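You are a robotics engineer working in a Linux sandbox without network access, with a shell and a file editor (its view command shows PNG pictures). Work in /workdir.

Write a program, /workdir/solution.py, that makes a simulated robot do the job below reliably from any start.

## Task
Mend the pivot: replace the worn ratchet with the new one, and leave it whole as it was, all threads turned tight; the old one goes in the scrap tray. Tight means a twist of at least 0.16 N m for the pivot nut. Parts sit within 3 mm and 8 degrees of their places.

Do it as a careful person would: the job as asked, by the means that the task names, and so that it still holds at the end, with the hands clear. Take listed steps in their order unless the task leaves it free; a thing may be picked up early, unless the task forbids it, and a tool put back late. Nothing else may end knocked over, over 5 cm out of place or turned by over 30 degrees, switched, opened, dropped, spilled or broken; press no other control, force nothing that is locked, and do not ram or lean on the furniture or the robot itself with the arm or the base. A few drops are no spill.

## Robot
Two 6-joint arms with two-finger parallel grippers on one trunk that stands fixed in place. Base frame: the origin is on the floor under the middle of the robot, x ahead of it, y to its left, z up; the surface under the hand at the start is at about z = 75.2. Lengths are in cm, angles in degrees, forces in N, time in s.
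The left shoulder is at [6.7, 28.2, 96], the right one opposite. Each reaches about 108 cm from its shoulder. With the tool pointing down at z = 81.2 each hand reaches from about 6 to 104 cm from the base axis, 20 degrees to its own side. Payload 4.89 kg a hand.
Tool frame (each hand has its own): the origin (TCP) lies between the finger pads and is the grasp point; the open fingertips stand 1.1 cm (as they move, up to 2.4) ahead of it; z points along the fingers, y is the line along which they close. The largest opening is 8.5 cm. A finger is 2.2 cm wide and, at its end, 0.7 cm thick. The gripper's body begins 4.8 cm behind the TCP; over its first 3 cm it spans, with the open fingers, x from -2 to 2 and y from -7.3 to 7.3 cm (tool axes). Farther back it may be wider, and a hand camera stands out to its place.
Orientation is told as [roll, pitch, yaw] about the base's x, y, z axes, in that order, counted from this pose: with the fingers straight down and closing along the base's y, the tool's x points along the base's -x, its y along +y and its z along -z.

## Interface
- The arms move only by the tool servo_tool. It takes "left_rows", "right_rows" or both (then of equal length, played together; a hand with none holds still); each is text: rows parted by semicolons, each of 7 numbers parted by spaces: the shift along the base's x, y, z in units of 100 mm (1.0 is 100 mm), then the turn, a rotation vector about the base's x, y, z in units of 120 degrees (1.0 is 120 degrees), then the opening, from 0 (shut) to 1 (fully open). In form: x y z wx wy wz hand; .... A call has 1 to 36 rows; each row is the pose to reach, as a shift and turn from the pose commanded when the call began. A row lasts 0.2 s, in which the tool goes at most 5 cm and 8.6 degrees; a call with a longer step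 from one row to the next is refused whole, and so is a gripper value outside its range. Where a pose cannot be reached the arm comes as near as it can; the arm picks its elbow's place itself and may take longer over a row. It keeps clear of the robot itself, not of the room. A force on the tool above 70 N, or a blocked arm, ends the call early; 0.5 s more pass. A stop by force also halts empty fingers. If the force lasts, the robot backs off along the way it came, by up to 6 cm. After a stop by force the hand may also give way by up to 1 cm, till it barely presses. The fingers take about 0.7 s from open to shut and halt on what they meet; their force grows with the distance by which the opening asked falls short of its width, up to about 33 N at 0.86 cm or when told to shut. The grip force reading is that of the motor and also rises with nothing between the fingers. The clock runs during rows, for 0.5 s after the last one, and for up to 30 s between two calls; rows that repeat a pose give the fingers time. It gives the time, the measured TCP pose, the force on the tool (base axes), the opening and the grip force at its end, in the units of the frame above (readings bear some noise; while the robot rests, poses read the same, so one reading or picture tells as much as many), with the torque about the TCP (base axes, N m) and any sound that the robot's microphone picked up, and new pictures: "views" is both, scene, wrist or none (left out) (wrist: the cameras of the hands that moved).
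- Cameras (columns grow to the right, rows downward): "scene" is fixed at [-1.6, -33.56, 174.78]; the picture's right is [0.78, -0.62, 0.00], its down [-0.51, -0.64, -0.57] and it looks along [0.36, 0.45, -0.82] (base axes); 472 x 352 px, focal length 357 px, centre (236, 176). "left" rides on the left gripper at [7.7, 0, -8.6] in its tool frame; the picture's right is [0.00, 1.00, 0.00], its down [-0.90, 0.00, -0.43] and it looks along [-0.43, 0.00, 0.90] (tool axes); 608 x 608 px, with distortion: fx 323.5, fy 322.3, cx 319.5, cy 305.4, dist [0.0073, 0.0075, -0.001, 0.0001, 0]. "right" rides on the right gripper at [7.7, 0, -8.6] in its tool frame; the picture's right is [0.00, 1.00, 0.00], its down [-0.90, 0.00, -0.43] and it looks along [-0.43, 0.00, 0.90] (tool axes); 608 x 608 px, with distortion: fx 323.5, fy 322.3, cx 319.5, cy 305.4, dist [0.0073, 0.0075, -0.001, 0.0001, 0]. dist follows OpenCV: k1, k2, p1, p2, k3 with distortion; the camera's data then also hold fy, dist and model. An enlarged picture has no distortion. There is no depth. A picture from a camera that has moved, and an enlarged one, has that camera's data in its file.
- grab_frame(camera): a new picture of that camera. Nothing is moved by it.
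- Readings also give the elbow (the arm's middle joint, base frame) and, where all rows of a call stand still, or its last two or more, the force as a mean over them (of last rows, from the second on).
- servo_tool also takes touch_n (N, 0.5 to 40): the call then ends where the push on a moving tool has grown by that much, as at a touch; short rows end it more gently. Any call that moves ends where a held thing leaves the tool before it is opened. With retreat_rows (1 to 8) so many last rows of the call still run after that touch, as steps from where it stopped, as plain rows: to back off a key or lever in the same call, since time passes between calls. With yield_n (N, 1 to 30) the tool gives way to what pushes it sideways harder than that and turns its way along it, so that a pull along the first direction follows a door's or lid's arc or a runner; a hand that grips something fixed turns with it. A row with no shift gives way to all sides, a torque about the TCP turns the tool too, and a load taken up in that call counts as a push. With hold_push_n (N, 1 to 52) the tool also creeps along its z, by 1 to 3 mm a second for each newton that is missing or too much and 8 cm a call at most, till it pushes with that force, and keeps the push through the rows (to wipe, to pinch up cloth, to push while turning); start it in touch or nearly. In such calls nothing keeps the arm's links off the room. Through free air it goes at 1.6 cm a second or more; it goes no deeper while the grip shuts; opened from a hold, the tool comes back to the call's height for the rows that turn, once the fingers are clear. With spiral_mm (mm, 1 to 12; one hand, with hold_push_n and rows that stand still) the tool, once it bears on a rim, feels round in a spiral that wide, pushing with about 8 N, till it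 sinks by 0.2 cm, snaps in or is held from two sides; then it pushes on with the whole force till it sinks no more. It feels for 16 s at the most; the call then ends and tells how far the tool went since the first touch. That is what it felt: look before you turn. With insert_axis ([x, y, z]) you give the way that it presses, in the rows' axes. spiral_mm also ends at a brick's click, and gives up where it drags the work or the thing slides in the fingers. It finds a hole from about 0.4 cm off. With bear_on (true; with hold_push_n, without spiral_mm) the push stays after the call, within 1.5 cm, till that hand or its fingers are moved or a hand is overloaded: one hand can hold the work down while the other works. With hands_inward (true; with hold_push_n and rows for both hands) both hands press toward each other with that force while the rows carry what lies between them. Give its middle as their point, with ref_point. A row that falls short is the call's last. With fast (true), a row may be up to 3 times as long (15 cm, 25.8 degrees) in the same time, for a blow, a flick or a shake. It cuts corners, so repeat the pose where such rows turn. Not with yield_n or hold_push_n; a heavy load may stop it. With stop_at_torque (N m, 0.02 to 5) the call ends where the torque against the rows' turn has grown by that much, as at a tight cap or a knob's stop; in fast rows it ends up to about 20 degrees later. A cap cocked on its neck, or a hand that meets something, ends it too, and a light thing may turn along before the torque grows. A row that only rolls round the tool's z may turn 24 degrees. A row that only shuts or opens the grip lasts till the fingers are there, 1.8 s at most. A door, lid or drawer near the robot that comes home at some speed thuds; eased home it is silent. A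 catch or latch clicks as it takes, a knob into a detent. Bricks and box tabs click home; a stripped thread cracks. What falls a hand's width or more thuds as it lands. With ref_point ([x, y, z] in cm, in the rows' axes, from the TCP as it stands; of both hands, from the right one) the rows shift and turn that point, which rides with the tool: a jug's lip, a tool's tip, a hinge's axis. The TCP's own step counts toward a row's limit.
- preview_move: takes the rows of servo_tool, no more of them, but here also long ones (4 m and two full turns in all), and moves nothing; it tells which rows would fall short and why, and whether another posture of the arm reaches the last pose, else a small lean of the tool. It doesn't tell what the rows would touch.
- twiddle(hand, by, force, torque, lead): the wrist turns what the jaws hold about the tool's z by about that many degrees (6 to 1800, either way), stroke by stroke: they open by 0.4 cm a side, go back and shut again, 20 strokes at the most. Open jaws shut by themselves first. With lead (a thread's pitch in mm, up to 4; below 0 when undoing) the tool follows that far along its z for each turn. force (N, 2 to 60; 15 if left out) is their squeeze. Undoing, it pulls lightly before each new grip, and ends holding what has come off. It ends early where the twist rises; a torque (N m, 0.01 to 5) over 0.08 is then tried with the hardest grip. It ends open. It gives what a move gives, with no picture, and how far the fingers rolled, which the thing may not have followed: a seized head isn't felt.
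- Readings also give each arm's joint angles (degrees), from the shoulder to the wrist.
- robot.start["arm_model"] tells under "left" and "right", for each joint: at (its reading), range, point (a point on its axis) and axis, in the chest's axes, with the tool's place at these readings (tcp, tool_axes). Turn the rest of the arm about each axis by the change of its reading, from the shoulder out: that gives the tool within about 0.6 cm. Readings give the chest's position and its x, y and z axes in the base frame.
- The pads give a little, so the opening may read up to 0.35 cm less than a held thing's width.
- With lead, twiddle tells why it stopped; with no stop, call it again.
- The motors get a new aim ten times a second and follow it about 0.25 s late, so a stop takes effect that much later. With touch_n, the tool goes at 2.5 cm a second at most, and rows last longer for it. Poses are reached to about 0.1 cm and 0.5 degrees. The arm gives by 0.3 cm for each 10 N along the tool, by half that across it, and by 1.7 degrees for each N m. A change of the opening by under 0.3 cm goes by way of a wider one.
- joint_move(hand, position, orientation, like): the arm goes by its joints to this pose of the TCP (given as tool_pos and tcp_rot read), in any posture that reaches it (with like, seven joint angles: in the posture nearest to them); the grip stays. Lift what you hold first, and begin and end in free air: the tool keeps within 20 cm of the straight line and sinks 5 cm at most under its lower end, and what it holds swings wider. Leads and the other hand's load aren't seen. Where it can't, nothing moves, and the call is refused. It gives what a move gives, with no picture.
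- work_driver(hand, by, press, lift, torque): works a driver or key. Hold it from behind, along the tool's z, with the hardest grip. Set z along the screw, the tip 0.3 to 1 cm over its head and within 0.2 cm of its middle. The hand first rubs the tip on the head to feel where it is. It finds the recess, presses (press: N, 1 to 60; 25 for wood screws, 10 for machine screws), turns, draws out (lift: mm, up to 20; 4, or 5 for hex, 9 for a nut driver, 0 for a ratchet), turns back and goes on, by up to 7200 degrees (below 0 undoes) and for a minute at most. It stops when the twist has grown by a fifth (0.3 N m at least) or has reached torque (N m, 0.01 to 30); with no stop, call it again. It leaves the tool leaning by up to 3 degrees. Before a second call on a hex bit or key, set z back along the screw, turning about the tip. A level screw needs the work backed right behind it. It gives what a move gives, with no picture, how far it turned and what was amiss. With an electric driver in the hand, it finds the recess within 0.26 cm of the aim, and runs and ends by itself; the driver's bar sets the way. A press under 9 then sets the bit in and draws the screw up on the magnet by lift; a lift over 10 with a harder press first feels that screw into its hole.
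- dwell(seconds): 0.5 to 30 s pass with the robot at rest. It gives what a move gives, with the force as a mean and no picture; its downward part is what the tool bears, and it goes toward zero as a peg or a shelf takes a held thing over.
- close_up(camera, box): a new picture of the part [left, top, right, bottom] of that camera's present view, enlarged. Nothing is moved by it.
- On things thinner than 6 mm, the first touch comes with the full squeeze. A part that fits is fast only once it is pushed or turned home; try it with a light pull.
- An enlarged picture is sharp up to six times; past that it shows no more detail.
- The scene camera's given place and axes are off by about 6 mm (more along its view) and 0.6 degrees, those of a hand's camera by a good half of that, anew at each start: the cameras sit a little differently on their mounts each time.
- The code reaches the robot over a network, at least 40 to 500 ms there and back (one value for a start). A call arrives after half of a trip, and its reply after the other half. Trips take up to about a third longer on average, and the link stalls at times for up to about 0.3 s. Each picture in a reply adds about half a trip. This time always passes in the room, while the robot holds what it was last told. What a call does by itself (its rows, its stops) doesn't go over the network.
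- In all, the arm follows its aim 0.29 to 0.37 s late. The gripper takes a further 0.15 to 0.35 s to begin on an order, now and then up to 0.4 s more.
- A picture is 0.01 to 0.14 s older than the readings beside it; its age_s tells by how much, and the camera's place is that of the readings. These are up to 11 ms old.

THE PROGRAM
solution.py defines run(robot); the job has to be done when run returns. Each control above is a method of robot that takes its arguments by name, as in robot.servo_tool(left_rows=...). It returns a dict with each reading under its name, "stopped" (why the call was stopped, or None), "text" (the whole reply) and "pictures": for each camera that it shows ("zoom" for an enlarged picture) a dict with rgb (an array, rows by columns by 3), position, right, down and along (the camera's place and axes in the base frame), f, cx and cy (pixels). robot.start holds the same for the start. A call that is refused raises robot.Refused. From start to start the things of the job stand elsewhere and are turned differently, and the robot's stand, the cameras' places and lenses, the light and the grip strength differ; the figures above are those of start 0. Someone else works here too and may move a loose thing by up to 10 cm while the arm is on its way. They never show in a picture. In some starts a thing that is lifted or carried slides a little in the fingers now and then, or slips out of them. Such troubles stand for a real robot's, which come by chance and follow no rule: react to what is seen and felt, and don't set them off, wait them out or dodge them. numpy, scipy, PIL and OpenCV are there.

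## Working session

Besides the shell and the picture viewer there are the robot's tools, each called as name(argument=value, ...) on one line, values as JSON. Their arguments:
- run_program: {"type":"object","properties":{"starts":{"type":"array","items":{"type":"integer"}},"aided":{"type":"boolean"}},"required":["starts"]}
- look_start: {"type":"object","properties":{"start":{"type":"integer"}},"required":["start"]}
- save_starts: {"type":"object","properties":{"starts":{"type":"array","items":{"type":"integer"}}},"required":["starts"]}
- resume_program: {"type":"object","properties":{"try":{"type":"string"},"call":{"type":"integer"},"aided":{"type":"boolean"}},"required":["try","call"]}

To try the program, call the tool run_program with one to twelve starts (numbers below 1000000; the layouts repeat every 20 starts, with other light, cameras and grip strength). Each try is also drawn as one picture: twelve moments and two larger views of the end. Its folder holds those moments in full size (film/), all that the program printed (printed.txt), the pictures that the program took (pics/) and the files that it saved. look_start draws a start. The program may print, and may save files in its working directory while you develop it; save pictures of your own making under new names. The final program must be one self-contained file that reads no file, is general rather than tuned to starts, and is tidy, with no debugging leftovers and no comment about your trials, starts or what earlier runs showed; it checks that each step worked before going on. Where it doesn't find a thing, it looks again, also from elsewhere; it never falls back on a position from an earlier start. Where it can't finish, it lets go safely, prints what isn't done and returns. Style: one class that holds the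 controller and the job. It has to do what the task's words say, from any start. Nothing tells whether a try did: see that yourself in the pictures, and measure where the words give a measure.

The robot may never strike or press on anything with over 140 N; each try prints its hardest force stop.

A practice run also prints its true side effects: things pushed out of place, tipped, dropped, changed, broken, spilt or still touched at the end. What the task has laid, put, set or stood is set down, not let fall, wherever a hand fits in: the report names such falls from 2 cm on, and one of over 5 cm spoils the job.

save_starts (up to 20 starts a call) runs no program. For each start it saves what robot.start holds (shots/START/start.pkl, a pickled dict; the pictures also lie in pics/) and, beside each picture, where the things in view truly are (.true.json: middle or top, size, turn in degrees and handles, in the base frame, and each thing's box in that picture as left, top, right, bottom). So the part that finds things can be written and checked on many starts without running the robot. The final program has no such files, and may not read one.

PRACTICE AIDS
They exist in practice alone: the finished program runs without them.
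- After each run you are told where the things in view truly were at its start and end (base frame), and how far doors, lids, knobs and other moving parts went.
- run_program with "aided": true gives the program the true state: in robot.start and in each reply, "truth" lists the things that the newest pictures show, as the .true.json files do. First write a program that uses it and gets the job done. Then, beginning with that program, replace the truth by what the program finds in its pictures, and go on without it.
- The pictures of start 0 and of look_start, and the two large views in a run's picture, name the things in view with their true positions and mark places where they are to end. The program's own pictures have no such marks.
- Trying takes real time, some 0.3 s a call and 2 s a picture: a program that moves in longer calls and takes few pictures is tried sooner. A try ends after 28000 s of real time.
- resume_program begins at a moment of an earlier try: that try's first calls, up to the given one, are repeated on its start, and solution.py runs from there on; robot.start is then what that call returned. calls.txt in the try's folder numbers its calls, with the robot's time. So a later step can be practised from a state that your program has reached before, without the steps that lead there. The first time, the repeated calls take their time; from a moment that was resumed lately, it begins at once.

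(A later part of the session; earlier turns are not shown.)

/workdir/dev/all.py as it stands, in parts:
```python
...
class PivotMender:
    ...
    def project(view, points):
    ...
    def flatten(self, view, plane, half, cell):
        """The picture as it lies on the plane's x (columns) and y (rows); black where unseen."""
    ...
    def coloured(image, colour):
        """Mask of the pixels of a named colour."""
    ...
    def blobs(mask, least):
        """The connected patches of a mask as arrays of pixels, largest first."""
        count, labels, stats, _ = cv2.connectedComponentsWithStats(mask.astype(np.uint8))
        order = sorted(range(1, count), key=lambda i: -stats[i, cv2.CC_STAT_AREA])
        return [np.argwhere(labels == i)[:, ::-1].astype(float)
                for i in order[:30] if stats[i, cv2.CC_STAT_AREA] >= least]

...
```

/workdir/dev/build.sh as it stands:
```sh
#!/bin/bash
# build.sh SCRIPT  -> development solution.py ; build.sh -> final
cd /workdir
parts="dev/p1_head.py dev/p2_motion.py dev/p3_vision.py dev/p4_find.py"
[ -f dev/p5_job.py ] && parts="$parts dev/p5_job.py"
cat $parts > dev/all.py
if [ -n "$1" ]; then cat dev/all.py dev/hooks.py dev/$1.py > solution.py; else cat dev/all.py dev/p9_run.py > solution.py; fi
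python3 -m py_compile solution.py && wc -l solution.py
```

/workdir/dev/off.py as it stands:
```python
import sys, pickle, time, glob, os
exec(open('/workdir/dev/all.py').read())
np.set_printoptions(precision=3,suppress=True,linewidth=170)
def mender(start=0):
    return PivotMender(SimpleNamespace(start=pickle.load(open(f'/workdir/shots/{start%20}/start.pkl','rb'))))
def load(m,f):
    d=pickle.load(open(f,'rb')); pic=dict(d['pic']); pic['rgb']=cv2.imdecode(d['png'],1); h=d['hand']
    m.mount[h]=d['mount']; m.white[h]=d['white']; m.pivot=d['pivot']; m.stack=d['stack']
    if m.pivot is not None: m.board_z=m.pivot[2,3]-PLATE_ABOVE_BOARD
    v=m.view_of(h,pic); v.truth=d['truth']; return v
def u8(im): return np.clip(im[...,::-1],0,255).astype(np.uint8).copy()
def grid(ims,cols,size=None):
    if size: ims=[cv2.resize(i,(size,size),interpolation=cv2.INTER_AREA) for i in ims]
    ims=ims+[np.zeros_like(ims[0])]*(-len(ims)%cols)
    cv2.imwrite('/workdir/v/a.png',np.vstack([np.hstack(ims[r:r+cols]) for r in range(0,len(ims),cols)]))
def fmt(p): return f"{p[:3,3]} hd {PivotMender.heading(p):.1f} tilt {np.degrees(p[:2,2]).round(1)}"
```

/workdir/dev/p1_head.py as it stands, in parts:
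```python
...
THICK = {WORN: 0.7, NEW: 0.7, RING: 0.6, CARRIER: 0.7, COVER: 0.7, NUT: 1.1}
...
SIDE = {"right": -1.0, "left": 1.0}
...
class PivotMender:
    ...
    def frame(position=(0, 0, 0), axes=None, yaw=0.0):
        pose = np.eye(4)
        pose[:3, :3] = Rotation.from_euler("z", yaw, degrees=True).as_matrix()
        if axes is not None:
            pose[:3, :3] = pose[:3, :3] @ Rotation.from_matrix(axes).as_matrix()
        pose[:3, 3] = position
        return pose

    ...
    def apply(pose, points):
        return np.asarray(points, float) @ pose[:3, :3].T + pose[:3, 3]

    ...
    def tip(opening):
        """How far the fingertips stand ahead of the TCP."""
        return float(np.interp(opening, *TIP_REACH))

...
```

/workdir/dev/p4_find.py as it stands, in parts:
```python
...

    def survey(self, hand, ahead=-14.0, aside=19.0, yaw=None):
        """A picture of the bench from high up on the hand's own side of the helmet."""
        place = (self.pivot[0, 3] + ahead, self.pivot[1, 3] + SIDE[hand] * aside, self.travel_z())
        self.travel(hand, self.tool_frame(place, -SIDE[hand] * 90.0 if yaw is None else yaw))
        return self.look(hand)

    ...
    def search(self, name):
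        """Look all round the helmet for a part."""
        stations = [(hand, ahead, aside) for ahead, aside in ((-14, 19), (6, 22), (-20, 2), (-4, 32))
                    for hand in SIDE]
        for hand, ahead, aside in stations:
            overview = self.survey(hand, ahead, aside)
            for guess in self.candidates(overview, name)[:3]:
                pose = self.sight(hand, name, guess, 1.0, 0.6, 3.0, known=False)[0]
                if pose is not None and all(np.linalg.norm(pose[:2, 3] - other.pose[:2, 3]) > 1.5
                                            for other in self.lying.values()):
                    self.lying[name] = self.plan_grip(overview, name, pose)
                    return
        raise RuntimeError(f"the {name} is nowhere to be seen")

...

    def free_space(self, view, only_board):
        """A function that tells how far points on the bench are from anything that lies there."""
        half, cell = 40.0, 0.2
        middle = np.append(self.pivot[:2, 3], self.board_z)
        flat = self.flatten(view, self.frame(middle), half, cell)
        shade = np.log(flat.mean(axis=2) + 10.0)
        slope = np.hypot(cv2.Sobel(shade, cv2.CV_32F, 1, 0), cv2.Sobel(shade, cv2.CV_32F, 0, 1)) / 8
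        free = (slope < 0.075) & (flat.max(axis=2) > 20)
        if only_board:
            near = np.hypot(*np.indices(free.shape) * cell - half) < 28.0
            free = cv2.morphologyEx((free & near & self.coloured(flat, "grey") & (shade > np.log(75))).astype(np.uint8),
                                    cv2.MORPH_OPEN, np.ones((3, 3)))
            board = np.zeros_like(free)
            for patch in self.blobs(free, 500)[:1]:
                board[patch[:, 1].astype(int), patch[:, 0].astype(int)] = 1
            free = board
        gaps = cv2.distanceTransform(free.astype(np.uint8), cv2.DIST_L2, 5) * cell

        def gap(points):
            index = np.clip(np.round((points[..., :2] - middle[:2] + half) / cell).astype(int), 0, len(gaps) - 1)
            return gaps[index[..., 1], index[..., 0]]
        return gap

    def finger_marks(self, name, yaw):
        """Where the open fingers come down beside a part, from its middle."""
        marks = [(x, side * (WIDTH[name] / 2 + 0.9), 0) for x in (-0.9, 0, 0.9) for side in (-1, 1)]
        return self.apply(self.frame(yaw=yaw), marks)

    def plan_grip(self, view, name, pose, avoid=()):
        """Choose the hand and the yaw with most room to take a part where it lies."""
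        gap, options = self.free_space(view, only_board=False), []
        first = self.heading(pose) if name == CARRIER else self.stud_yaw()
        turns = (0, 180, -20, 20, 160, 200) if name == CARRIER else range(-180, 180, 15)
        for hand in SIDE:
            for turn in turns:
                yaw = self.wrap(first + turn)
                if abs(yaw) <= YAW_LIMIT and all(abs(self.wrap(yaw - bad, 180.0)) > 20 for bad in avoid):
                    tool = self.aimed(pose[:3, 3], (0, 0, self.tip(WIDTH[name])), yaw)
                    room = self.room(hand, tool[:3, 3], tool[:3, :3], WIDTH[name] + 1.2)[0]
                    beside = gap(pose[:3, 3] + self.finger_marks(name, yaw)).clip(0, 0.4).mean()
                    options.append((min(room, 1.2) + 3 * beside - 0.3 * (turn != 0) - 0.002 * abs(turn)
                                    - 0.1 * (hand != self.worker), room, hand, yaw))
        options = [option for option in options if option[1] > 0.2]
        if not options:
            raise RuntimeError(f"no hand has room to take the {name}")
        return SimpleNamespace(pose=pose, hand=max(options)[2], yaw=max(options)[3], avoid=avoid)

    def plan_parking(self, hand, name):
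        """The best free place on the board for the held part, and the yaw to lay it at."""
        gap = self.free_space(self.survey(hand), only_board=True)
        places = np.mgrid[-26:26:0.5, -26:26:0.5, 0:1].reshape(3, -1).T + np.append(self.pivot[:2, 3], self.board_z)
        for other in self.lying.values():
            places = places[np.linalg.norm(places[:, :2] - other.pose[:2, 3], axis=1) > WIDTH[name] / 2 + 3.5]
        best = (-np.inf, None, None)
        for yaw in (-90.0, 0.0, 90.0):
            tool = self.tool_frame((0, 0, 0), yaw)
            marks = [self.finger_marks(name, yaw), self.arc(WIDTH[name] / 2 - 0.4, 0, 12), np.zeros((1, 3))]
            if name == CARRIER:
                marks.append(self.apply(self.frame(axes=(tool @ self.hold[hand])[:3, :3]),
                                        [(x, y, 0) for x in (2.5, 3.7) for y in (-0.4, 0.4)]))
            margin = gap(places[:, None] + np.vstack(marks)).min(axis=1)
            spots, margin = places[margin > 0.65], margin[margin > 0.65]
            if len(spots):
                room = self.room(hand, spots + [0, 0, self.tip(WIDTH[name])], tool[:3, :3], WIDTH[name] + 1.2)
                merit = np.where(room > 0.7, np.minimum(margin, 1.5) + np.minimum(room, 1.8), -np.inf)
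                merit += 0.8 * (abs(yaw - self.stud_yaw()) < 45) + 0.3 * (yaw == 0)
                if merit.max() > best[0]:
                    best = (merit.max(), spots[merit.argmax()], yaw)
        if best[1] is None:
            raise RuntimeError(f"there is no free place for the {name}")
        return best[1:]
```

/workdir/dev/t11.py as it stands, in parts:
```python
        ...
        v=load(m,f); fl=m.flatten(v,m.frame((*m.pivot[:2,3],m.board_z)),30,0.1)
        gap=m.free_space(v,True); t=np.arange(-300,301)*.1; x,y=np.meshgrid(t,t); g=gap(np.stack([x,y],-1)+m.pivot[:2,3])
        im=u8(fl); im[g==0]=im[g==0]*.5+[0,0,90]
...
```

View /workdir/v/a.png

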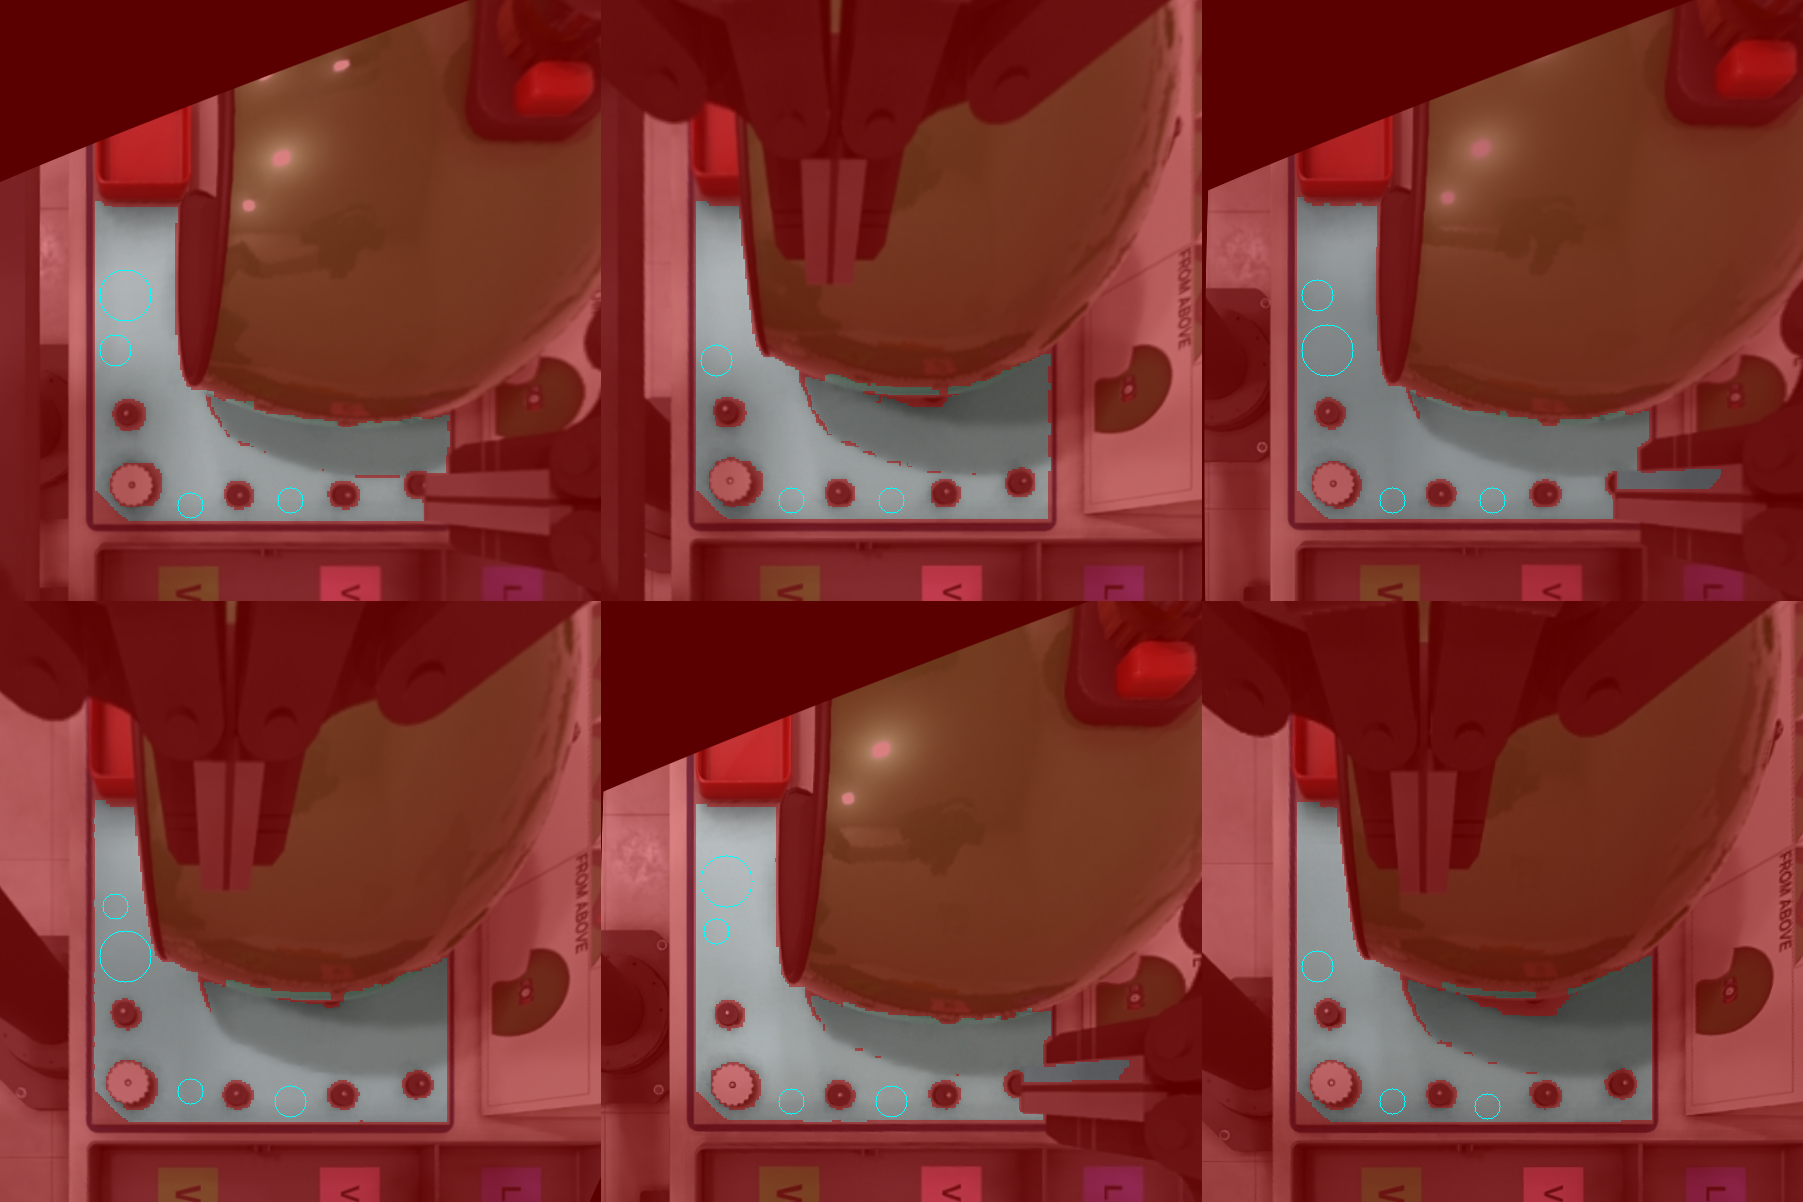

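```bash
cd /workdir; python3 - <<'E'
s=open('dev/p4_find.py').read()
old=s[s.index("    def free_space("):s.index("        gaps = cv2.distanceTransform")]
new='''    def free_space(self, view, level, only_board):
        """A function that tells how far points on a level are from anything that shows there."""
        half, cell = 40.0, 0.2
        middle = np.append(self.pivot[:2, 3], level)
        flat = self.flatten(view, self.frame(middle), half, cell)
        shade = np.log(flat.mean(axis=2) + 10.0)
        slope = np.hypot(cv2.Sobel(shade, cv2.CV_32F, 1, 0), cv2.Sobel(shade, cv2.CV_32F, 0, 1)) / 8
        free = (slope < 0.1) & (flat.max(axis=2) > 20)
        if only_board:
            y, x = np.indices(free.shape) * cell - half
            rows = self.project(view, np.stack([x, y, 0 * x], axis=-1) + middle)[..., 1]
            free &= rows < self.project(view, self.apply(view.tool, (1.3, 0, self.tip(0))))[1]
            free &= (np.hypot(x, y) < 30.0) & self.coloured(flat, "grey") & (shade > np.log(75))
            board = np.zeros_like(free)
            for patch in self.blobs(cv2.morphologyEx(free.astype(np.uint8), cv2.MORPH_OPEN, np.ones((3, 3))), 500)[:1]:
                board[patch[:, 1].astype(int), patch[:, 0].astype(int)] = True
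            free = board
'''
s=s.replace(old,new)
s=s.replace("gap, options = self.free_space(view, only_board=False), []","gap, options = self.free_space(view, pose[2, 3] + THICK[name], only_board=False), []")
s=s.replace("self.free_space(self.survey(hand), only_board=True)","self.free_space(self.survey(hand), self.board_z, only_board=True)")
s=s.replace("""                    beside = gap(pose[:3, 3] + self.finger_marks(name, yaw)).clip(0, 0.4).mean()
                    options.append((min(room, 1.2) + 3 * beside - 0.3 * (turn != 0) - 0.002 * abs(turn)
""","""                    crowded = (gap(pose[:3, 3] + self.finger_marks(name, yaw)) < 0.1).mean()
                    options.append((min(room, 1.2) - 3 * crowded - 0.6 * (turn != 0) - 0.002 * abs(turn)
""")
s=s.replace("def survey(self, hand, ahead=-14.0,","def survey(self, hand, ahead=-15.0,").replace("((-14, 19), (6, 22)","((-15, 19), (6, 22)")
s=s.replace("for ahead, aside in ((-15, 19), (6, 22), (-20, 2), (-4, 32))\n                    for hand in SIDE]","for ahead, aside in ((-15, 19), (6, 22), (-20, 2), (-4, 32))\n                    for hand in SIDE]")
open('dev/p4_find.py','w').write(s)
E
sed -i 's/m.free_space(v,True)/m.free_space(v,m.board_z,True)/' dev/t11.py; dev/build.sh s2; python3 dev/t11.py | grep -v cands | head -20
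```

```text
1116 solution.py
right 89.38743066915049
   pivot nut [ -1.   -20.   -27.25] 90.0 0.38
   pivot cover [-17.5    0.5  -27.25] 0.0 0.22
   visor carrier [-18.5   -5.   -27.25] 0.0 0.28
   damper ring [-11.   -20.   -27.25] 90.0 0.34
right 14.38743066915049
   pivot nut [-11.   -20.   -27.25] 90.0 0.4
there is no free place for the pivot cover
   visor carrier [ -1.5  -20.   -27.25] 90.0 0.34
   damper ring [-18.5   -3.5  -27.25] 0.0 0.42
[27.08  19.713 76.212] hd 90.0 tilt [0. 0.]
right 90.2551725930964
   pivot nut [-11.   -20.   -27.25] 90.0 0.32
   pivot cover [-17.5   -5.5  -27.25] 0.0 0.2
   visor carrier [-18.5    0.   -27.25] 0.0 0.24
   damper ring [ -1.   -20.   -27.25] 90.0 0.28
right 90.2551725930964
   pivot nut [-11.   -20.   -27.25] 90.0 0.44
   pivot cover [-17.5   -5.5  -27.25] 0.0 0.28
   visor carrier [ -1.   -20.   -27.25] 90.0 0.33
```

run_program(starts=[0,1,2,3,4,5], aided=true)

```text
start 0: the program ran to its end; ended at 194 s after 91 calls; force stops 0; side effects: none; picture: runs/009_start0/film.png
truly, at the start (base frame, cm): new ratchet middle [26.0, -14.0, 76.9], turned -90.0 degrees; visor carrier middle [42.9, 5.6, 104.7], turned -90.0 degrees; pivot cover middle [42.9, 4.4, 105.4], turned -90.0 degrees; pawl middle [42.9, 1.4, 103.6], turned -90.0 degrees; pivot nut middle [42.9, 4.5, 106.3], turned -90.0 degrees; worn ratchet middle [42.9, 4.4, 103.4], turned -90.0 degrees; scrap tray top [27.1, 19.8, 76.2], turned -90.0 degrees; green helmet middle [43.2, 4.2, 91.9], turned -90.0 degrees
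truly, at the end (base frame, cm): visor carrier middle [42.9, 5.7, 104.7], turned -89.0 degrees; pivot cover middle [43.0, 4.5, 105.4], turned -89.0 degrees; pawl middle [42.9, 1.5, 103.6], turned -89.0 degrees; pivot nut middle [43.0, 4.5, 106.5], turned -169.0 degrees; worn ratchet middle [42.9, 4.4, 103.4], turned -89.0 degrees; scrap tray top [27.1, 19.8, 76.2], turned -90.0 degrees; green helmet middle [43.2, 4.2, 91.9], turned -89.0 degrees; cradle board middle [40.0, 4.0, 77.6], turned -90.0 degrees; pivot leaflet middle [69.5, 4.0, 89.0], turned -90.0 degrees; scrap tray middle [27.1, 19.8, 77.2], turned -90.0 degrees; green cloth middle [30.8, 38.4, 76.9]; pink cloth middle [46.1, 36.2, 76.4]
, -0.1] Tz 0.01 o 3.68 g 0.2   
#83 t=186 servo l [35.91, 32.47, 119.92] [-0.3, 0.1, 0.1] F [0.3, 0.1, -0.5] Tz -0.05 o 0.0 g 26.7   
#84 t=188 servo r [41.92, 6.02, 111.88] [3.9, -0.9, -142.8] F [0.1, 0.0, 0.3] Tz 0.0 o 5.59 g 0.0   
#85 t=189 servo r [41.92, 6.02, 111.88] [3.9, -0.9, -142.8] F [-0.2, -0.5, 0.3] Tz 0.02 o 5.59 g 0.1   
   see v[86] pivot nut: match 0.93 support 0.74 [ 42.894   4.434 105.919] hd 89.4 tilt [1.1 0.9]  ('truth', [43.0, 4.5, 106.5], -169.0, 2)
#87 t=190 servo r [41.84, 6.07, 111.86] [4.3, -0.8, -142.4] F [-0.9, 0.6, -0.6] Tz 0.01 o 5.59 g 0.0   
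#88 t=191 servo r [41.75, 6.12, 111.88] [4.2, -0.9, -142.4] F [-0.5, -0.4, 0.1] Tz -0.04 o 5.59 g 0.1   
   see v[89] pivot nut: match 0.94 support 0.73 [ 42.924   4.445 105.975] hd 89.4 tilt [1.1 0.9]  ('truth', [43.0, 4.5, 106.5], -169.0, 2)
#90 t=193 servo r [41.74, 6.27, 111.86] [4.2, -0.9, -142.4] F [-0.6, -0.4, -0.6] Tz -0.04 o 3.66 g 0.1   
#91 t=194 servo r [41.67, 6.33, 111.83] [4.6, -0.8, -142.1] F [0.7, 1.1, -0.5] Tz 0.01 o 3.66 g 0.1   
Traceback (most recent call last):
  File "solution.py", line 1110, in run
    try: script(m)
         ~~~~~~^^^
  File "solution.py", line 1116, in script
    def script(m): whole(m)
                   ~~~~~^^^
  File "solution.py", line 1106, in whole
    m.persist(step, *args); m.save()
    ~~~~~~~~~^^^^^^^^^^^^^
  File "solution.py", line 1032, in persist
    return step(*arguments)
  File "solution.py", line 986, in set_aside
    self.park(self.get(name, self.worker), name)
              ~~~~~~~~^^^^^^^^^^^^^^^^^^^
  File "solution.py", line 896, in get
    self.take_off(hand, name)
    ~~~~~~~~~~~~~^^^^^^^^^^^^
  File "solution.py", line 844, in take_off
    self.unscrew(hand)
    ~~~~~~~~~~~~^^^^^^
  File "solution.py", line 938, in unscrew
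    if "come off" in self.turn_nut(hand, -1260):
                     ~~~~~~~~~~~~~^^^^^^^^^^^^^
  File "solution.py", line 925, in turn_nut
    if not self.come_down(hand, NUT, self.over_stud(pose[:3, 3], self.tip(WIDTH[NUT]) + 0.15)):
           ~~~~~~~~~~~~~~^^^^^^^^^^^^^^^^^^^^^^^^^^^^^^^^^^^^^^^^^^^^^^^^^^^^^^^^^^^^^^^^^^^^^
  File "solution.py", line 820, in come_down
    self.move(hand, tool @ self.frame((0, 0, -2.2)), pace=1.0)
    ~~~~~~~~~^^^^^^^^^^^^^^^^^^^^^^^^^^^^^^^^^^^^^^^^^^^^^^^^^
  File "solution.py", line 220, in move
    raise RuntimeError(f"the {hand} hand does not reach its goal")
RuntimeError: the right hand does not reach its goal
real 393.8755373954773 clock 193.8 calls 91

start 1: the program ran to its end; ended at 222 s after 90 calls; force stops 0; side effects: none; picture: runs/009_start1/film.png
truly, at the start (base frame, cm): new ratchet middle [31.0, -19.0, 76.9], turned -90.0 degrees; visor carrier middle [47.9, 0.6, 104.7], turned -90.0 degrees; pivot cover middle [47.9, -0.6, 105.4], turned -90.0 degrees; pawl middle [47.9, -3.6, 103.6], turned -90.0 degrees; pivot nut middle [47.9, -0.5, 106.3], turned -90.0 degrees; worn ratchet middle [47.9, -0.6, 103.4], turned -90.0 degrees; scrap tray top [32.1, 14.8, 76.2], turned -90.0 degrees; green helmet middle [48.2, -0.8, 91.9], turned -90.0 degrees
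truly, at the end (base frame, cm): new ratchet middle [31.0, -19.0, 76.9], turned -90.0 degrees; visor carrier middle [48.1, 1.0, 104.5], turned -82.0 degrees; pivot cover middle [48.3, -0.2, 105.3], turned -82.0 degrees; pawl middle [48.5, -3.3, 103.5], turned -83.0 degrees; pivot nut middle [48.3, -0.2, 106.4], turned 2.0 degrees; worn ratchet middle [48.2, -0.3, 103.3], turned -83.0 degrees; scrap tray top [32.1, 14.8, 76.2], turned -90.0 degrees; green helmet middle [48.1, -0.6, 91.7], turned -83.0 degrees; cradle board middle [45.0, -1.0, 77.6], turned -90.0 degrees; pivot leaflet middle [74.1, 1.6, 89.0], turned -89.0 degrees; scrap tray middle [32.1, 14.8, 77.2], turned -90.0 degrees; green cloth middle [35.8, 33.4, 76.9]
F [0.1, -1.0, 0.5] Tz 0.01 o 3.68 g 0.0   
#82 t=212 servo l [35.72, 31.79, 119.79] [0.3, -0.2, 0.2] F [0.1, 0.9, -0.2] Tz 0.02 o 0.02 g 31.1   
#83 t=214 servo r [47.08, 0.99, 111.8] [3.0, -0.9, -150.4] F [-0.6, -0.9, 0.2] Tz 0.0 o 5.56 g 0.1   
#84 t=215 servo r [47.05, 1.1, 111.8] [3.5, -1.0, -149.9] F [-0.7, -0.9, 1.2] Tz -0.01 o 5.56 g 0.0   
   see v[85] pivot nut: match 0.90 support 0.77 [ 48.413  -0.194 105.963] hd 90.3 tilt [1.3 1.1]  ('truth', [48.3, -0.2, 106.4], 2.0, 3)
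#86 t=217 servo r [47.01, 1.19, 111.81] [3.5, -1.0, -149.9] F [0.0, -0.1, 0.0] Tz -0.01 o 5.56 g 0.1   
#87 t=218 servo r [47.01, 1.2, 111.81] [3.5, -1.0, -149.9] F [0.6, 0.3, -0.1] Tz 0.0 o 5.56 g 0.0   
   see v[88] pivot nut: match 0.96 support 0.78 [ 48.427  -0.185 105.975] hd 90.3 tilt [1.4 1. ]  ('truth', [48.3, -0.2, 106.4], 2.0, 3)
#89 t=221 servo r [46.9, 1.25, 111.79] [3.5, -1.0, -149.9] F [0.4, -0.9, -0.5] Tz 0.02 o 3.67 g 0.1   
#90 t=222 servo r [46.87, 1.36, 111.78] [4.0, -1.1, -149.4] F [0.2, 0.2, -1.1] Tz 0.0 o 3.67 g 0.1   
Traceback (most recent call last):
  File "solution.py", line 1110, in run
    try: script(m)
         ~~~~~~^^^
  File "solution.py", line 1116, in script
    def script(m): whole(m)
                   ~~~~~^^^
  File "solution.py", line 1106, in whole
    m.persist(step, *args); m.save()
    ~~~~~~~~~^^^^^^^^^^^^^
  File "solution.py", line 1032, in persist
    return step(*arguments)
  File "solution.py", line 986, in set_aside
    self.park(self.get(name, self.worker), name)
              ~~~~~~~~^^^^^^^^^^^^^^^^^^^
  File "solution.py", line 896, in get
    self.take_off(hand, name)
    ~~~~~~~~~~~~~^^^^^^^^^^^^
  File "solution.py", line 844, in take_off
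    self.unscrew(hand)
    ~~~~~~~~~~~~^^^^^^
  File "solution.py", line 938, in unscrew
    if "come off" in self.turn_nut(hand, -1260):
                     ~~~~~~~~~~~~~^^^^^^^^^^^^^
  File "solution.py", line 925, in turn_nut
    if not self.come_down(hand, NUT, self.over_stud(pose[:3, 3], self.tip(WIDTH[NUT]) + 0.15)):
           ~~~~~~~~~~~~~~^^^^^^^^^^^^^^^^^^^^^^^^^^^^^^^^^^^^^^^^^^^^^^^^^^^^^^^^^^^^^^^^^^^^^
  File "solution.py", line 820, in come_down
    self.move(hand, tool @ self.frame((0, 0, -2.2)), pace=1.0)
    ~~~~~~~~~^^^^^^^^^^^^^^^^^^^^^^^^^^^^^^^^^^^^^^^^^^^^^^^^^
  File "solution.py", line 220, in move
    raise RuntimeError(f"the {hand} hand does not reach its goal")
RuntimeError: the right hand does not reach its goal
real 455.36498951911926 clock 221.7 calls 90

start 2: the program ran to its end; ended at 351 s after 101 calls; force stops 0; side effects: pivot cover is still touched; picture: runs/009_start2/film.png
truly, at the start (base frame, cm): new ratchet middle [31.0, -29.0, 76.9], turned -90.0 degrees; visor carrier middle [47.9, -9.4, 104.7], turned -90.0 degrees; pivot cover middle [47.9, -10.6, 105.4], turned -90.0 degrees; pawl middle [47.9, -13.6, 103.6], turned -90.0 degrees; pivot nut middle [47.9, -10.5, 106.3], turned -90.0 degrees; worn ratchet middle [47.9, -10.6, 103.4], turned -90.0 degrees; scrap tray top [32.1, 4.8, 76.2], turned -90.0 degrees; green helmet middle [48.2, -10.8, 91.9], turned -90.0 degrees
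truly, at the end (base frame, cm): new ratchet middle [31.0, -29.0, 76.9], turned -90.0 degrees; visor carrier middle [48.0, -9.2, 104.7], turned -89.0 degrees; pivot cover middle [32.8, -29.6, 110.0], turned -89.0 degrees; pawl middle [48.0, -13.5, 103.6], turned -89.0 degrees; pivot nut middle [36.8, -30.6, 76.3], turned -113.0 degrees; worn ratchet middle [48.0, -10.5, 103.4], turned -89.0 degrees; scrap tray top [32.1, 4.8, 76.2], turned -90.0 degrees; green helmet middle [48.2, -10.8, 91.8], turned -89.0 degrees; cradle board middle [45.0, -11.0, 77.6], turned -90.0 degrees; cloth caddy middle [52.0, -43.2, 77.0], turned -90.0 degrees; green cloth middle [35.8, 23.4, 76.9]; divider middle [46.5, -54.7, 78.8], turned 0.0 degrees
1.1, 90.3] F [-0.2, 0.1, 0.5] Tz 0.02 o 6.27 g 0.0   
#85 t=331 servo r [48.07, -10.49, 108.54] [1.4, 0.8, 90.3] F [0.1, 0.3, 0.0] Tz -0.08 o 6.27 g 0.0   
#86 t=333 servo r [47.97, -10.5, 107.15] [1.4, 0.8, 90.3] F [0.5, -1.0, -0.5] Tz 0.02 o 6.27 g 0.1 {'touch_n': 4.0}  
#87 t=334 servo r [48.04, -10.44, 107.24] [1.6, 1.3, 89.8] F [-0.1, 0.3, 0.5] Tz -0.02 o 6.27 g 0.0 {'touch_n': 6.0}  
#88 t=336 servo r [48.06, -10.43, 107.25] [1.2, 1.4, 89.8] F [0.6, -0.1, 2.3] Tz 0.01 o 5.21 g 40.7   
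#89 t=339 servo r [48.02, -10.35, 109.82] [1.3, 1.4, 89.8] F [0.4, 0.5, -0.7] Tz 0.02 o 5.21 g 40.8 {'touch_n': 12.0}  
#90 t=340 servo r [47.89, -10.26, 111.89] [1.3, 1.4, 89.8] F [-0.7, 0.5, 0.7] Tz -0.02 o 5.21 g 40.3   
#91 t=342 servo r [33.04, -29.63, 111.76] [0.2, 0.1, 89.9] F [0.4, -0.2, -0.7] Tz 0.02 o 5.21 g 41.0   
Trying again: there is no free place for the pivot cover.
#93 t=344 servo l [35.94, 31.94, 119.62] [-0.2, -0.2, 0.0] F [0.0, 0.0, 0.6] Tz 0.02 o 0.0 g 31.8   
#94 t=345 servo r [32.91, -29.67, 111.97] [-0.1, -0.4, 90.4] F [0.2, -0.3, -0.3] Tz -0.01 o 5.21 g 41.1   
Trying again: there is no free place for the pivot cover.
#96 t=347 servo l [35.94, 31.94, 119.62] [-0.2, -0.2, 0.0] F [0.1, 0.7, -0.3] Tz -0.04 o 0.0 g 31.9   
#97 t=348 servo r [32.77, -29.66, 111.87] [-0.2, 0.4, 89.9] F [0.0, 0.6, -0.2] Tz -0.04 o 5.21 g 41.1   
Trying again: there is no free place for the pivot cover.
#99 t=350 servo l [35.94, 31.94, 119.62] [-0.2, -0.2, 0.0] F [0.5, 0.5, -0.7] Tz 0.0 o 0.0 g 32.4   
#100 t=351 servo r [32.83, -29.57, 111.85] [0.2, 0.0, 89.9] F [0.8, -0.7, 0.1] Tz 0.0 o 5.21 g 40.4   
Traceback (most recent call last):
  File "solution.py", line 1110, in run
    try: script(m)
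         ~~~~~~^^^
  File "solution.py", line 1116, in script
    def script(m): whole(m)
                   ~~~~~^^^
  File "solution.py", line 1106, in whole
    m.persist(step, *args); m.save()
    ~~~~~~~~~^^^^^^^^^^^^^
  File "solution.py", line 1032, in persist
    return step(*arguments)
  File "solution.py", line 986, in set_aside
    self.park(self.get(name, self.worker), name)
    ~~~~~~~~~^^^^^^^^^^^^^^^^^^^^^^^^^^^^^^^^^^^
  File "solution.py", line 912, in park
    place, yaw = self.plan_parking(hand, name)
                 ~~~~~~~~~~~~~~~~~^^^^^^^^^^^^
  File "solution.py", line 807, in plan_parking
    raise RuntimeError(f"there is no free place for the {name}")
RuntimeError: there is no free place for the pivot cover
real 793.5585403442383 clock 350.6 calls 101

start 3: the program ran to its end; ended at 238 s after 91 calls; force stops 0; side effects: none; picture: runs/009_start3/film.png
truly, at the start (base frame, cm): new ratchet middle [26.0, -19.0, 76.9], turned -90.0 degrees; visor carrier middle [42.9, 0.6, 104.7], turned -90.0 degrees; pivot cover middle [42.9, -0.6, 105.4], turned -90.0 degrees; pawl middle [42.9, -3.6, 103.6], turned -90.0 degrees; pivot nut middle [42.9, -0.5, 106.3], turned -90.0 degrees; worn ratchet middle [42.9, -0.6, 103.4], turned -90.0 degrees; scrap tray top [27.1, 14.8, 76.2], turned -90.0 degrees; green helmet middle [43.2, -0.8, 91.9], turned -90.0 degrees
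truly, at the end (base frame, cm): new ratchet middle [26.0, -19.0, 76.9], turned -90.0 degrees; visor carrier middle [43.0, 0.8, 104.6], turned -84.0 degrees; pivot cover middle [43.2, -0.4, 105.3], turned -84.0 degrees; pawl middle [43.4, -3.4, 103.5], turned -85.0 degrees; pivot nut middle [43.2, -0.4, 106.4], turned 0.0 degrees; worn ratchet middle [43.1, -0.5, 103.3], turned -85.0 degrees; scrap tray top [27.1, 14.8, 76.2], turned -90.0 degrees; green helmet middle [43.2, -0.7, 91.8], turned -85.0 degrees; cradle board middle [40.0, -1.0, 77.6], turned -90.0 degrees; pivot leaflet middle [69.5, -1.0, 89.0], turned -90.0 degrees; scrap tray middle [27.1, 14.8, 77.2], turned -90.0 degrees; green cloth middle [30.8, 33.4, 76.9]; pink cloth middle [46.1, 31.2, 76.4]
F [0.1, 0.1, -0.4] Tz 0.03 o 3.69 g 0.0   
#83 t=227 servo l [35.86, 31.79, 119.94] [-0.2, 0.2, 0.2] F [0.7, -1.3, -0.3] Tz 0.02 o 0.0 g 16.6   
#84 t=229 servo r [42.3, 1.03, 111.84] [2.8, -0.6, -147.4] F [0.1, -0.9, 0.7] Tz 0.0 o 5.61 g 0.2   
#85 t=230 servo r [42.25, 1.11, 111.84] [2.8, -0.6, -147.4] F [-0.2, 0.8, -0.8] Tz 0.0 o 5.61 g 0.0   
   see v[86] pivot nut: match 0.92 support 0.77 [ 43.296  -0.3   106.018] hd 91.0 tilt [1.2 0.8]  ('truth', [43.2, -0.4, 106.4], 0.0, 3)
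#87 t=232 servo r [42.16, 1.2, 111.83] [3.1, -0.5, -147.0] F [0.6, 0.4, 0.3] Tz -0.01 o 5.61 g 0.0   
#88 t=234 servo r [42.1, 1.27, 111.83] [3.1, -0.5, -147.0] F [-0.7, -0.4, 0.6] Tz 0.03 o 5.61 g 0.0   
   see v[89] pivot nut: match 0.94 support 0.76 [ 43.301  -0.317 106.019] hd 91.0 tilt [1.2 0.9]  ('truth', [43.2, -0.4, 106.4], 0.0, 3)
#90 t=236 servo r [42.11, 1.27, 111.83] [3.1, -0.5, -147.0] F [-0.8, 0.9, 0.8] Tz 0.01 o 3.67 g 0.0   
#91 t=238 servo r [42.06, 1.37, 111.85] [3.6, -0.5, -146.5] F [-0.5, -0.3, 0.0] Tz 0.02 o 3.67 g 0.2   
Traceback (most recent call last):
  File "solution.py", line 1110, in run
    try: script(m)
         ~~~~~~^^^
  File "solution.py", line 1116, in script
    def script(m): whole(m)
                   ~~~~~^^^
  File "solution.py", line 1106, in whole
    m.persist(step, *args); m.save()
    ~~~~~~~~~^^^^^^^^^^^^^
  File "solution.py", line 1032, in persist
    return step(*arguments)
  File "solution.py", line 986, in set_aside
    self.park(self.get(name, self.worker), name)
              ~~~~~~~~^^^^^^^^^^^^^^^^^^^
  File "solution.py", line 896, in get
    self.take_off(hand, name)
    ~~~~~~~~~~~~~^^^^^^^^^^^^
  File "solution.py", line 844, in take_off
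    self.unscrew(hand)
    ~~~~~~~~~~~~^^^^^^
  File "solution.py", line 938, in unscrew
    if "come off" in self.turn_nut(hand, -1260):
                     ~~~~~~~~~~~~~^^^^^^^^^^^^^
  File "solution.py", line 925, in turn_nut
    if not self.come_down(hand, NUT, self.over_stud(pose[:3, 3], self.tip(WIDTH[NUT]) + 0.15)):
           ~~~~~~~~~~~~~~^^^^^^^^^^^^^^^^^^^^^^^^^^^^^^^^^^^^^^^^^^^^^^^^^^^^^^^^^^^^^^^^^^^^^
  File "solution.py", line 820, in come_down
    self.move(hand, tool @ self.frame((0, 0, -2.2)), pace=1.0)
    ~~~~~~~~~^^^^^^^^^^^^^^^^^^^^^^^^^^^^^^^^^^^^^^^^^^^^^^^^^
  File "solution.py", line 220, in move
    raise RuntimeError(f"the {hand} hand does not reach its goal")
RuntimeError: the right hand does not reach its goal
real 444.4263687133789 clock 237.5 calls 91

start 4: the program ran to its end; ended at 218 s after 90 calls; force stops 0; side effects: none; picture: runs/009_start4/film.png
truly, at the start (base frame, cm): new ratchet middle [31.0, -14.0, 76.9], turned -90.0 degrees; visor carrier middle [47.9, 5.6, 104.7], turned -90.0 degrees; pivot cover middle [47.9, 4.4, 105.4], turned -90.0 degrees; pawl middle [47.9, 1.4, 103.6], turned -90.0 degrees; pivot nut middle [47.9, 4.5, 106.3], turned -90.0 degrees; worn ratchet middle [47.9, 4.4, 103.4], turned -90.0 degrees; scrap tray top [32.1, 19.8, 76.2], turned -90.0 degrees; green helmet middle [48.2, 4.2, 91.9], turned -90.0 degrees
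truly, at the end (base frame, cm): new ratchet middle [31.0, -14.0, 76.9], turned -90.0 degrees; visor carrier middle [47.9, 5.7, 104.7], turned -89.0 degrees; pivot cover middle [47.9, 4.4, 105.4], turned -89.0 degrees; pawl middle [47.9, 1.4, 103.6], turned -90.0 degrees; pivot nut middle [47.9, 4.5, 106.5], turned -169.0 degrees; worn ratchet middle [47.9, 4.4, 103.4], turned -90.0 degrees; scrap tray top [32.1, 19.8, 76.2], turned -90.0 degrees; green helmet middle [48.2, 4.2, 91.9], turned -90.0 degrees; cradle board middle [45.0, 4.0, 77.6], turned -90.0 degrees; pivot leaflet middle [74.5, 4.0, 89.0], turned -90.0 degrees; scrap tray middle [32.1, 19.8, 77.2], turned -90.0 degrees; green cloth middle [35.8, 38.4, 76.9]
.1, 0.2] Tz -0.03 o 3.65 g 0.1   
#82 t=208 servo l [35.95, 32.41, 119.8] [-0.2, 0.0, -0.2] F [-0.8, 0.4, 0.2] Tz 0.02 o 0.0 g 27.5   
#83 t=210 servo r [47.07, 5.84, 111.83] [3.0, -1.2, -146.4] F [-0.1, 0.0, 0.9] Tz -0.01 o 5.58 g 0.1   
#84 t=211 servo r [47.04, 5.92, 111.84] [3.1, -1.2, -146.4] F [-0.1, -0.5, -0.4] Tz -0.03 o 5.58 g 0.0   
   see v[85] pivot nut: match 0.91 support 0.75 [ 47.942   4.502 105.941] hd 90.3 tilt [1.1 0.8]  ('truth', [47.9, 4.5, 106.5], -169.0, 1)
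#86 t=213 servo r [47.04, 5.93, 111.84] [3.0, -1.2, -146.4] F [-0.1, 0.2, -1.1] Tz 0.0 o 5.58 g 0.0   
#87 t=214 servo r [46.91, 6.0, 111.85] [3.5, -1.4, -146.0] F [0.0, -0.7, -0.6] Tz -0.02 o 5.58 g 0.1   
   see v[88] pivot nut: match 0.96 support 0.74 [ 47.944   4.515 105.944] hd 90.3 tilt [1.1 0.8]  ('truth', [47.9, 4.5, 106.5], -169.0, 1)
#89 t=217 servo r [46.87, 6.1, 111.84] [3.7, -0.9, -146.0] F [-0.5, 0.3, 0.2] Tz 0.02 o 3.68 g 0.0   
#90 t=218 servo r [46.87, 6.1, 111.84] [3.7, -0.9, -146.0] F [0.1, 0.5, 0.6] Tz -0.01 o 3.68 g 0.0   
Traceback (most recent call last):
  File "solution.py", line 1110, in run
    try: script(m)
         ~~~~~~^^^
  File "solution.py", line 1116, in script
    def script(m): whole(m)
                   ~~~~~^^^
  File "solution.py", line 1106, in whole
    m.persist(step, *args); m.save()
    ~~~~~~~~~^^^^^^^^^^^^^
  File "solution.py", line 1032, in persist
    return step(*arguments)
  File "solution.py", line 986, in set_aside
    self.park(self.get(name, self.worker), name)
              ~~~~~~~~^^^^^^^^^^^^^^^^^^^
  File "solution.py", line 896, in get
    self.take_off(hand, name)
    ~~~~~~~~~~~~~^^^^^^^^^^^^
  File "solution.py", line 844, in take_off
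    self.unscrew(hand)
    ~~~~~~~~~~~~^^^^^^
  File "solution.py", line 938, in unscrew
    if "come off" in self.turn_nut(hand, -1260):
                     ~~~~~~~~~~~~~^^^^^^^^^^^^^
  File "solution.py", line 925, in turn_nut
    if not self.come_down(hand, NUT, self.over_stud(pose[:3, 3], self.tip(WIDTH[NUT]) + 0.15)):
           ~~~~~~~~~~~~~~^^^^^^^^^^^^^^^^^^^^^^^^^^^^^^^^^^^^^^^^^^^^^^^^^^^^^^^^^^^^^^^^^^^^^
  File "solution.py", line 820, in come_down
    self.move(hand, tool @ self.frame((0, 0, -2.2)), pace=1.0)
    ~~~~~~~~~^^^^^^^^^^^^^^^^^^^^^^^^^^^^^^^^^^^^^^^^^^^^^^^^^
  File "solution.py", line 220, in move
    raise RuntimeError(f"the {hand} hand does not reach its goal")
RuntimeError: the right hand does not reach its goal
real 433.20500683784485 clock 217.8 calls 90

start 5: the program ran to its end; ended at 352 s after 106 calls; force stops 0; side effects: pivot cover is still touched; picture: runs/009_start5/film.png
truly, at the start (base frame, cm): new ratchet middle [31.0, -19.0, 76.9], turned -90.0 degrees; visor carrier middle [47.9, 0.6, 104.7], turned -90.0 degrees; pivot cover middle [47.9, -0.6, 105.4], turned -90.0 degrees; pawl middle [47.9, -3.6, 103.6], turned -90.0 degrees; pivot nut middle [47.9, -0.5, 106.3], turned -90.0 degrees; worn ratchet middle [47.9, -0.6, 103.4], turned -90.0 degrees; scrap tray top [32.1, 14.8, 76.2], turned -90.0 degrees; green helmet middle [48.2, -0.8, 91.9], turned -90.0 degrees
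truly, at the end (base frame, cm): new ratchet middle [31.0, -19.0, 76.9], turned -90.0 degrees; visor carrier middle [48.0, 0.5, 104.7], turned -91.0 degrees; pivot cover middle [32.9, -19.6, 110.2], turned -91.0 degrees; pawl middle [47.9, -3.8, 103.5], turned -91.0 degrees; pivot nut middle [36.9, -20.6, 76.3], turned -65.0 degrees; worn ratchet middle [48.0, -0.8, 103.4], turned -91.0 degrees; scrap tray top [32.1, 14.8, 76.2], turned -90.0 degrees; green helmet middle [48.2, -0.8, 91.9], turned -91.0 degrees; cradle board middle [45.0, -1.0, 77.6], turned -90.0 degrees; green cloth middle [35.8, 33.4, 76.9]; cloth caddy middle [52.0, -33.2, 77.0], turned -90.0 degrees; divider middle [46.5, -44.7, 78.8], turned 0.0 degrees
89.7] F [0.1, 0.4, -0.1] Tz -0.01 o 6.35 g 0.0   
#90 t=332 servo r [48.09, -0.74, 108.42] [1.4, 0.9, 89.2] F [0.7, 0.4, -0.1] Tz -0.01 o 6.35 g 0.2   
#91 t=334 servo r [48.08, -0.76, 107.22] [1.0, 0.6, 89.7] F [-0.2, 0.2, 0.0] Tz -0.01 o 6.35 g 0.0 {'touch_n': 4.0}  
#92 t=335 servo r [48.06, -0.73, 107.11] [1.4, 0.9, 89.8] F [0.3, -0.1, -0.2] Tz -0.01 o 6.35 g 0.1 {'touch_n': 6.0}  
#93 t=337 servo r [48.06, -0.73, 107.14] [1.3, 0.9, 89.8] F [-0.7, -0.3, -0.1] Tz 0.0 o 5.23 g 41.2   
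#94 t=340 servo r [48.34, -0.68, 109.83] [1.3, 0.9, 89.8] F [0.3, 0.8, 0.7] Tz 0.01 o 5.23 g 42.2 {'touch_n': 12.0}  
#95 t=341 servo r [48.11, -0.67, 111.77] [1.4, 0.9, 89.8] F [0.0, -0.4, -0.3] Tz 0.02 o 5.23 g 42.1   
#96 t=344 servo r [33.08, -19.59, 111.95] [0.0, 0.2, 89.8] F [0.0, 0.0, -0.3] Tz -0.02 o 5.23 g 41.6   
Trying again: there is no free place for the pivot cover.
#98 t=345 servo l [36.02, 31.83, 119.79] [0.3, -0.2, -0.2] F [-0.7, 0.5, -0.8] Tz 0.0 o 0.0 g 34.0   
#99 t=346 servo r [32.75, -19.63, 111.83] [0.0, 0.1, 89.8] F [-0.4, 0.6, -0.6] Tz -0.02 o 5.23 g 41.2   
Trying again: there is no free place for the pivot cover.
#101 t=348 servo l [36.02, 31.83, 119.79] [0.3, -0.2, -0.2] F [0.4, -0.1, -0.2] Tz -0.04 o 0.0 g 33.6   
#102 t=349 servo r [32.81, -19.58, 111.92] [-0.4, -0.2, 90.2] F [0.8, 0.3, -0.7] Tz 0.01 o 5.23 g 41.8   
Trying again: there is no free place for the pivot cover.
#104 t=351 servo l [36.02, 31.83, 119.79] [0.3, -0.2, -0.2] F [0.5, -0.1, -0.2] Tz -0.03 o 0.0 g 33.7   
#105 t=352 servo r [32.88, -19.64, 111.91] [0.4, -0.1, 89.8] F [0.3, -0.1, 0.1] Tz 0.0 o 5.23 g 41.1   
Traceback (most recent call last):
  File "solution.py", line 1110, in run
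    try: script(m)
         ~~~~~~^^^
  File "solution.py", line 1116, in script
    def script(m): whole(m)
                   ~~~~~^^^
  File "solution.py", line 1106, in whole
    m.persist(step, *args); m.save()
    ~~~~~~~~~^^^^^^^^^^^^^
  File "solution.py", line 1032, in persist
    return step(*arguments)
  File "solution.py", line 986, in set_aside
    self.park(self.get(name, self.worker), name)
    ~~~~~~~~~^^^^^^^^^^^^^^^^^^^^^^^^^^^^^^^^^^^
  File "solution.py", line 912, in park
    place, yaw = self.plan_parking(hand, name)
                 ~~~~~~~~~~~~~~~~~^^^^^^^^^^^^
  File "solution.py", line 807, in plan_parking
    raise RuntimeError(f"there is no free place for the {name}")
RuntimeError: there is no free place for the pivot cover
real 735.4561014175415 clock 351.8 calls 106
```

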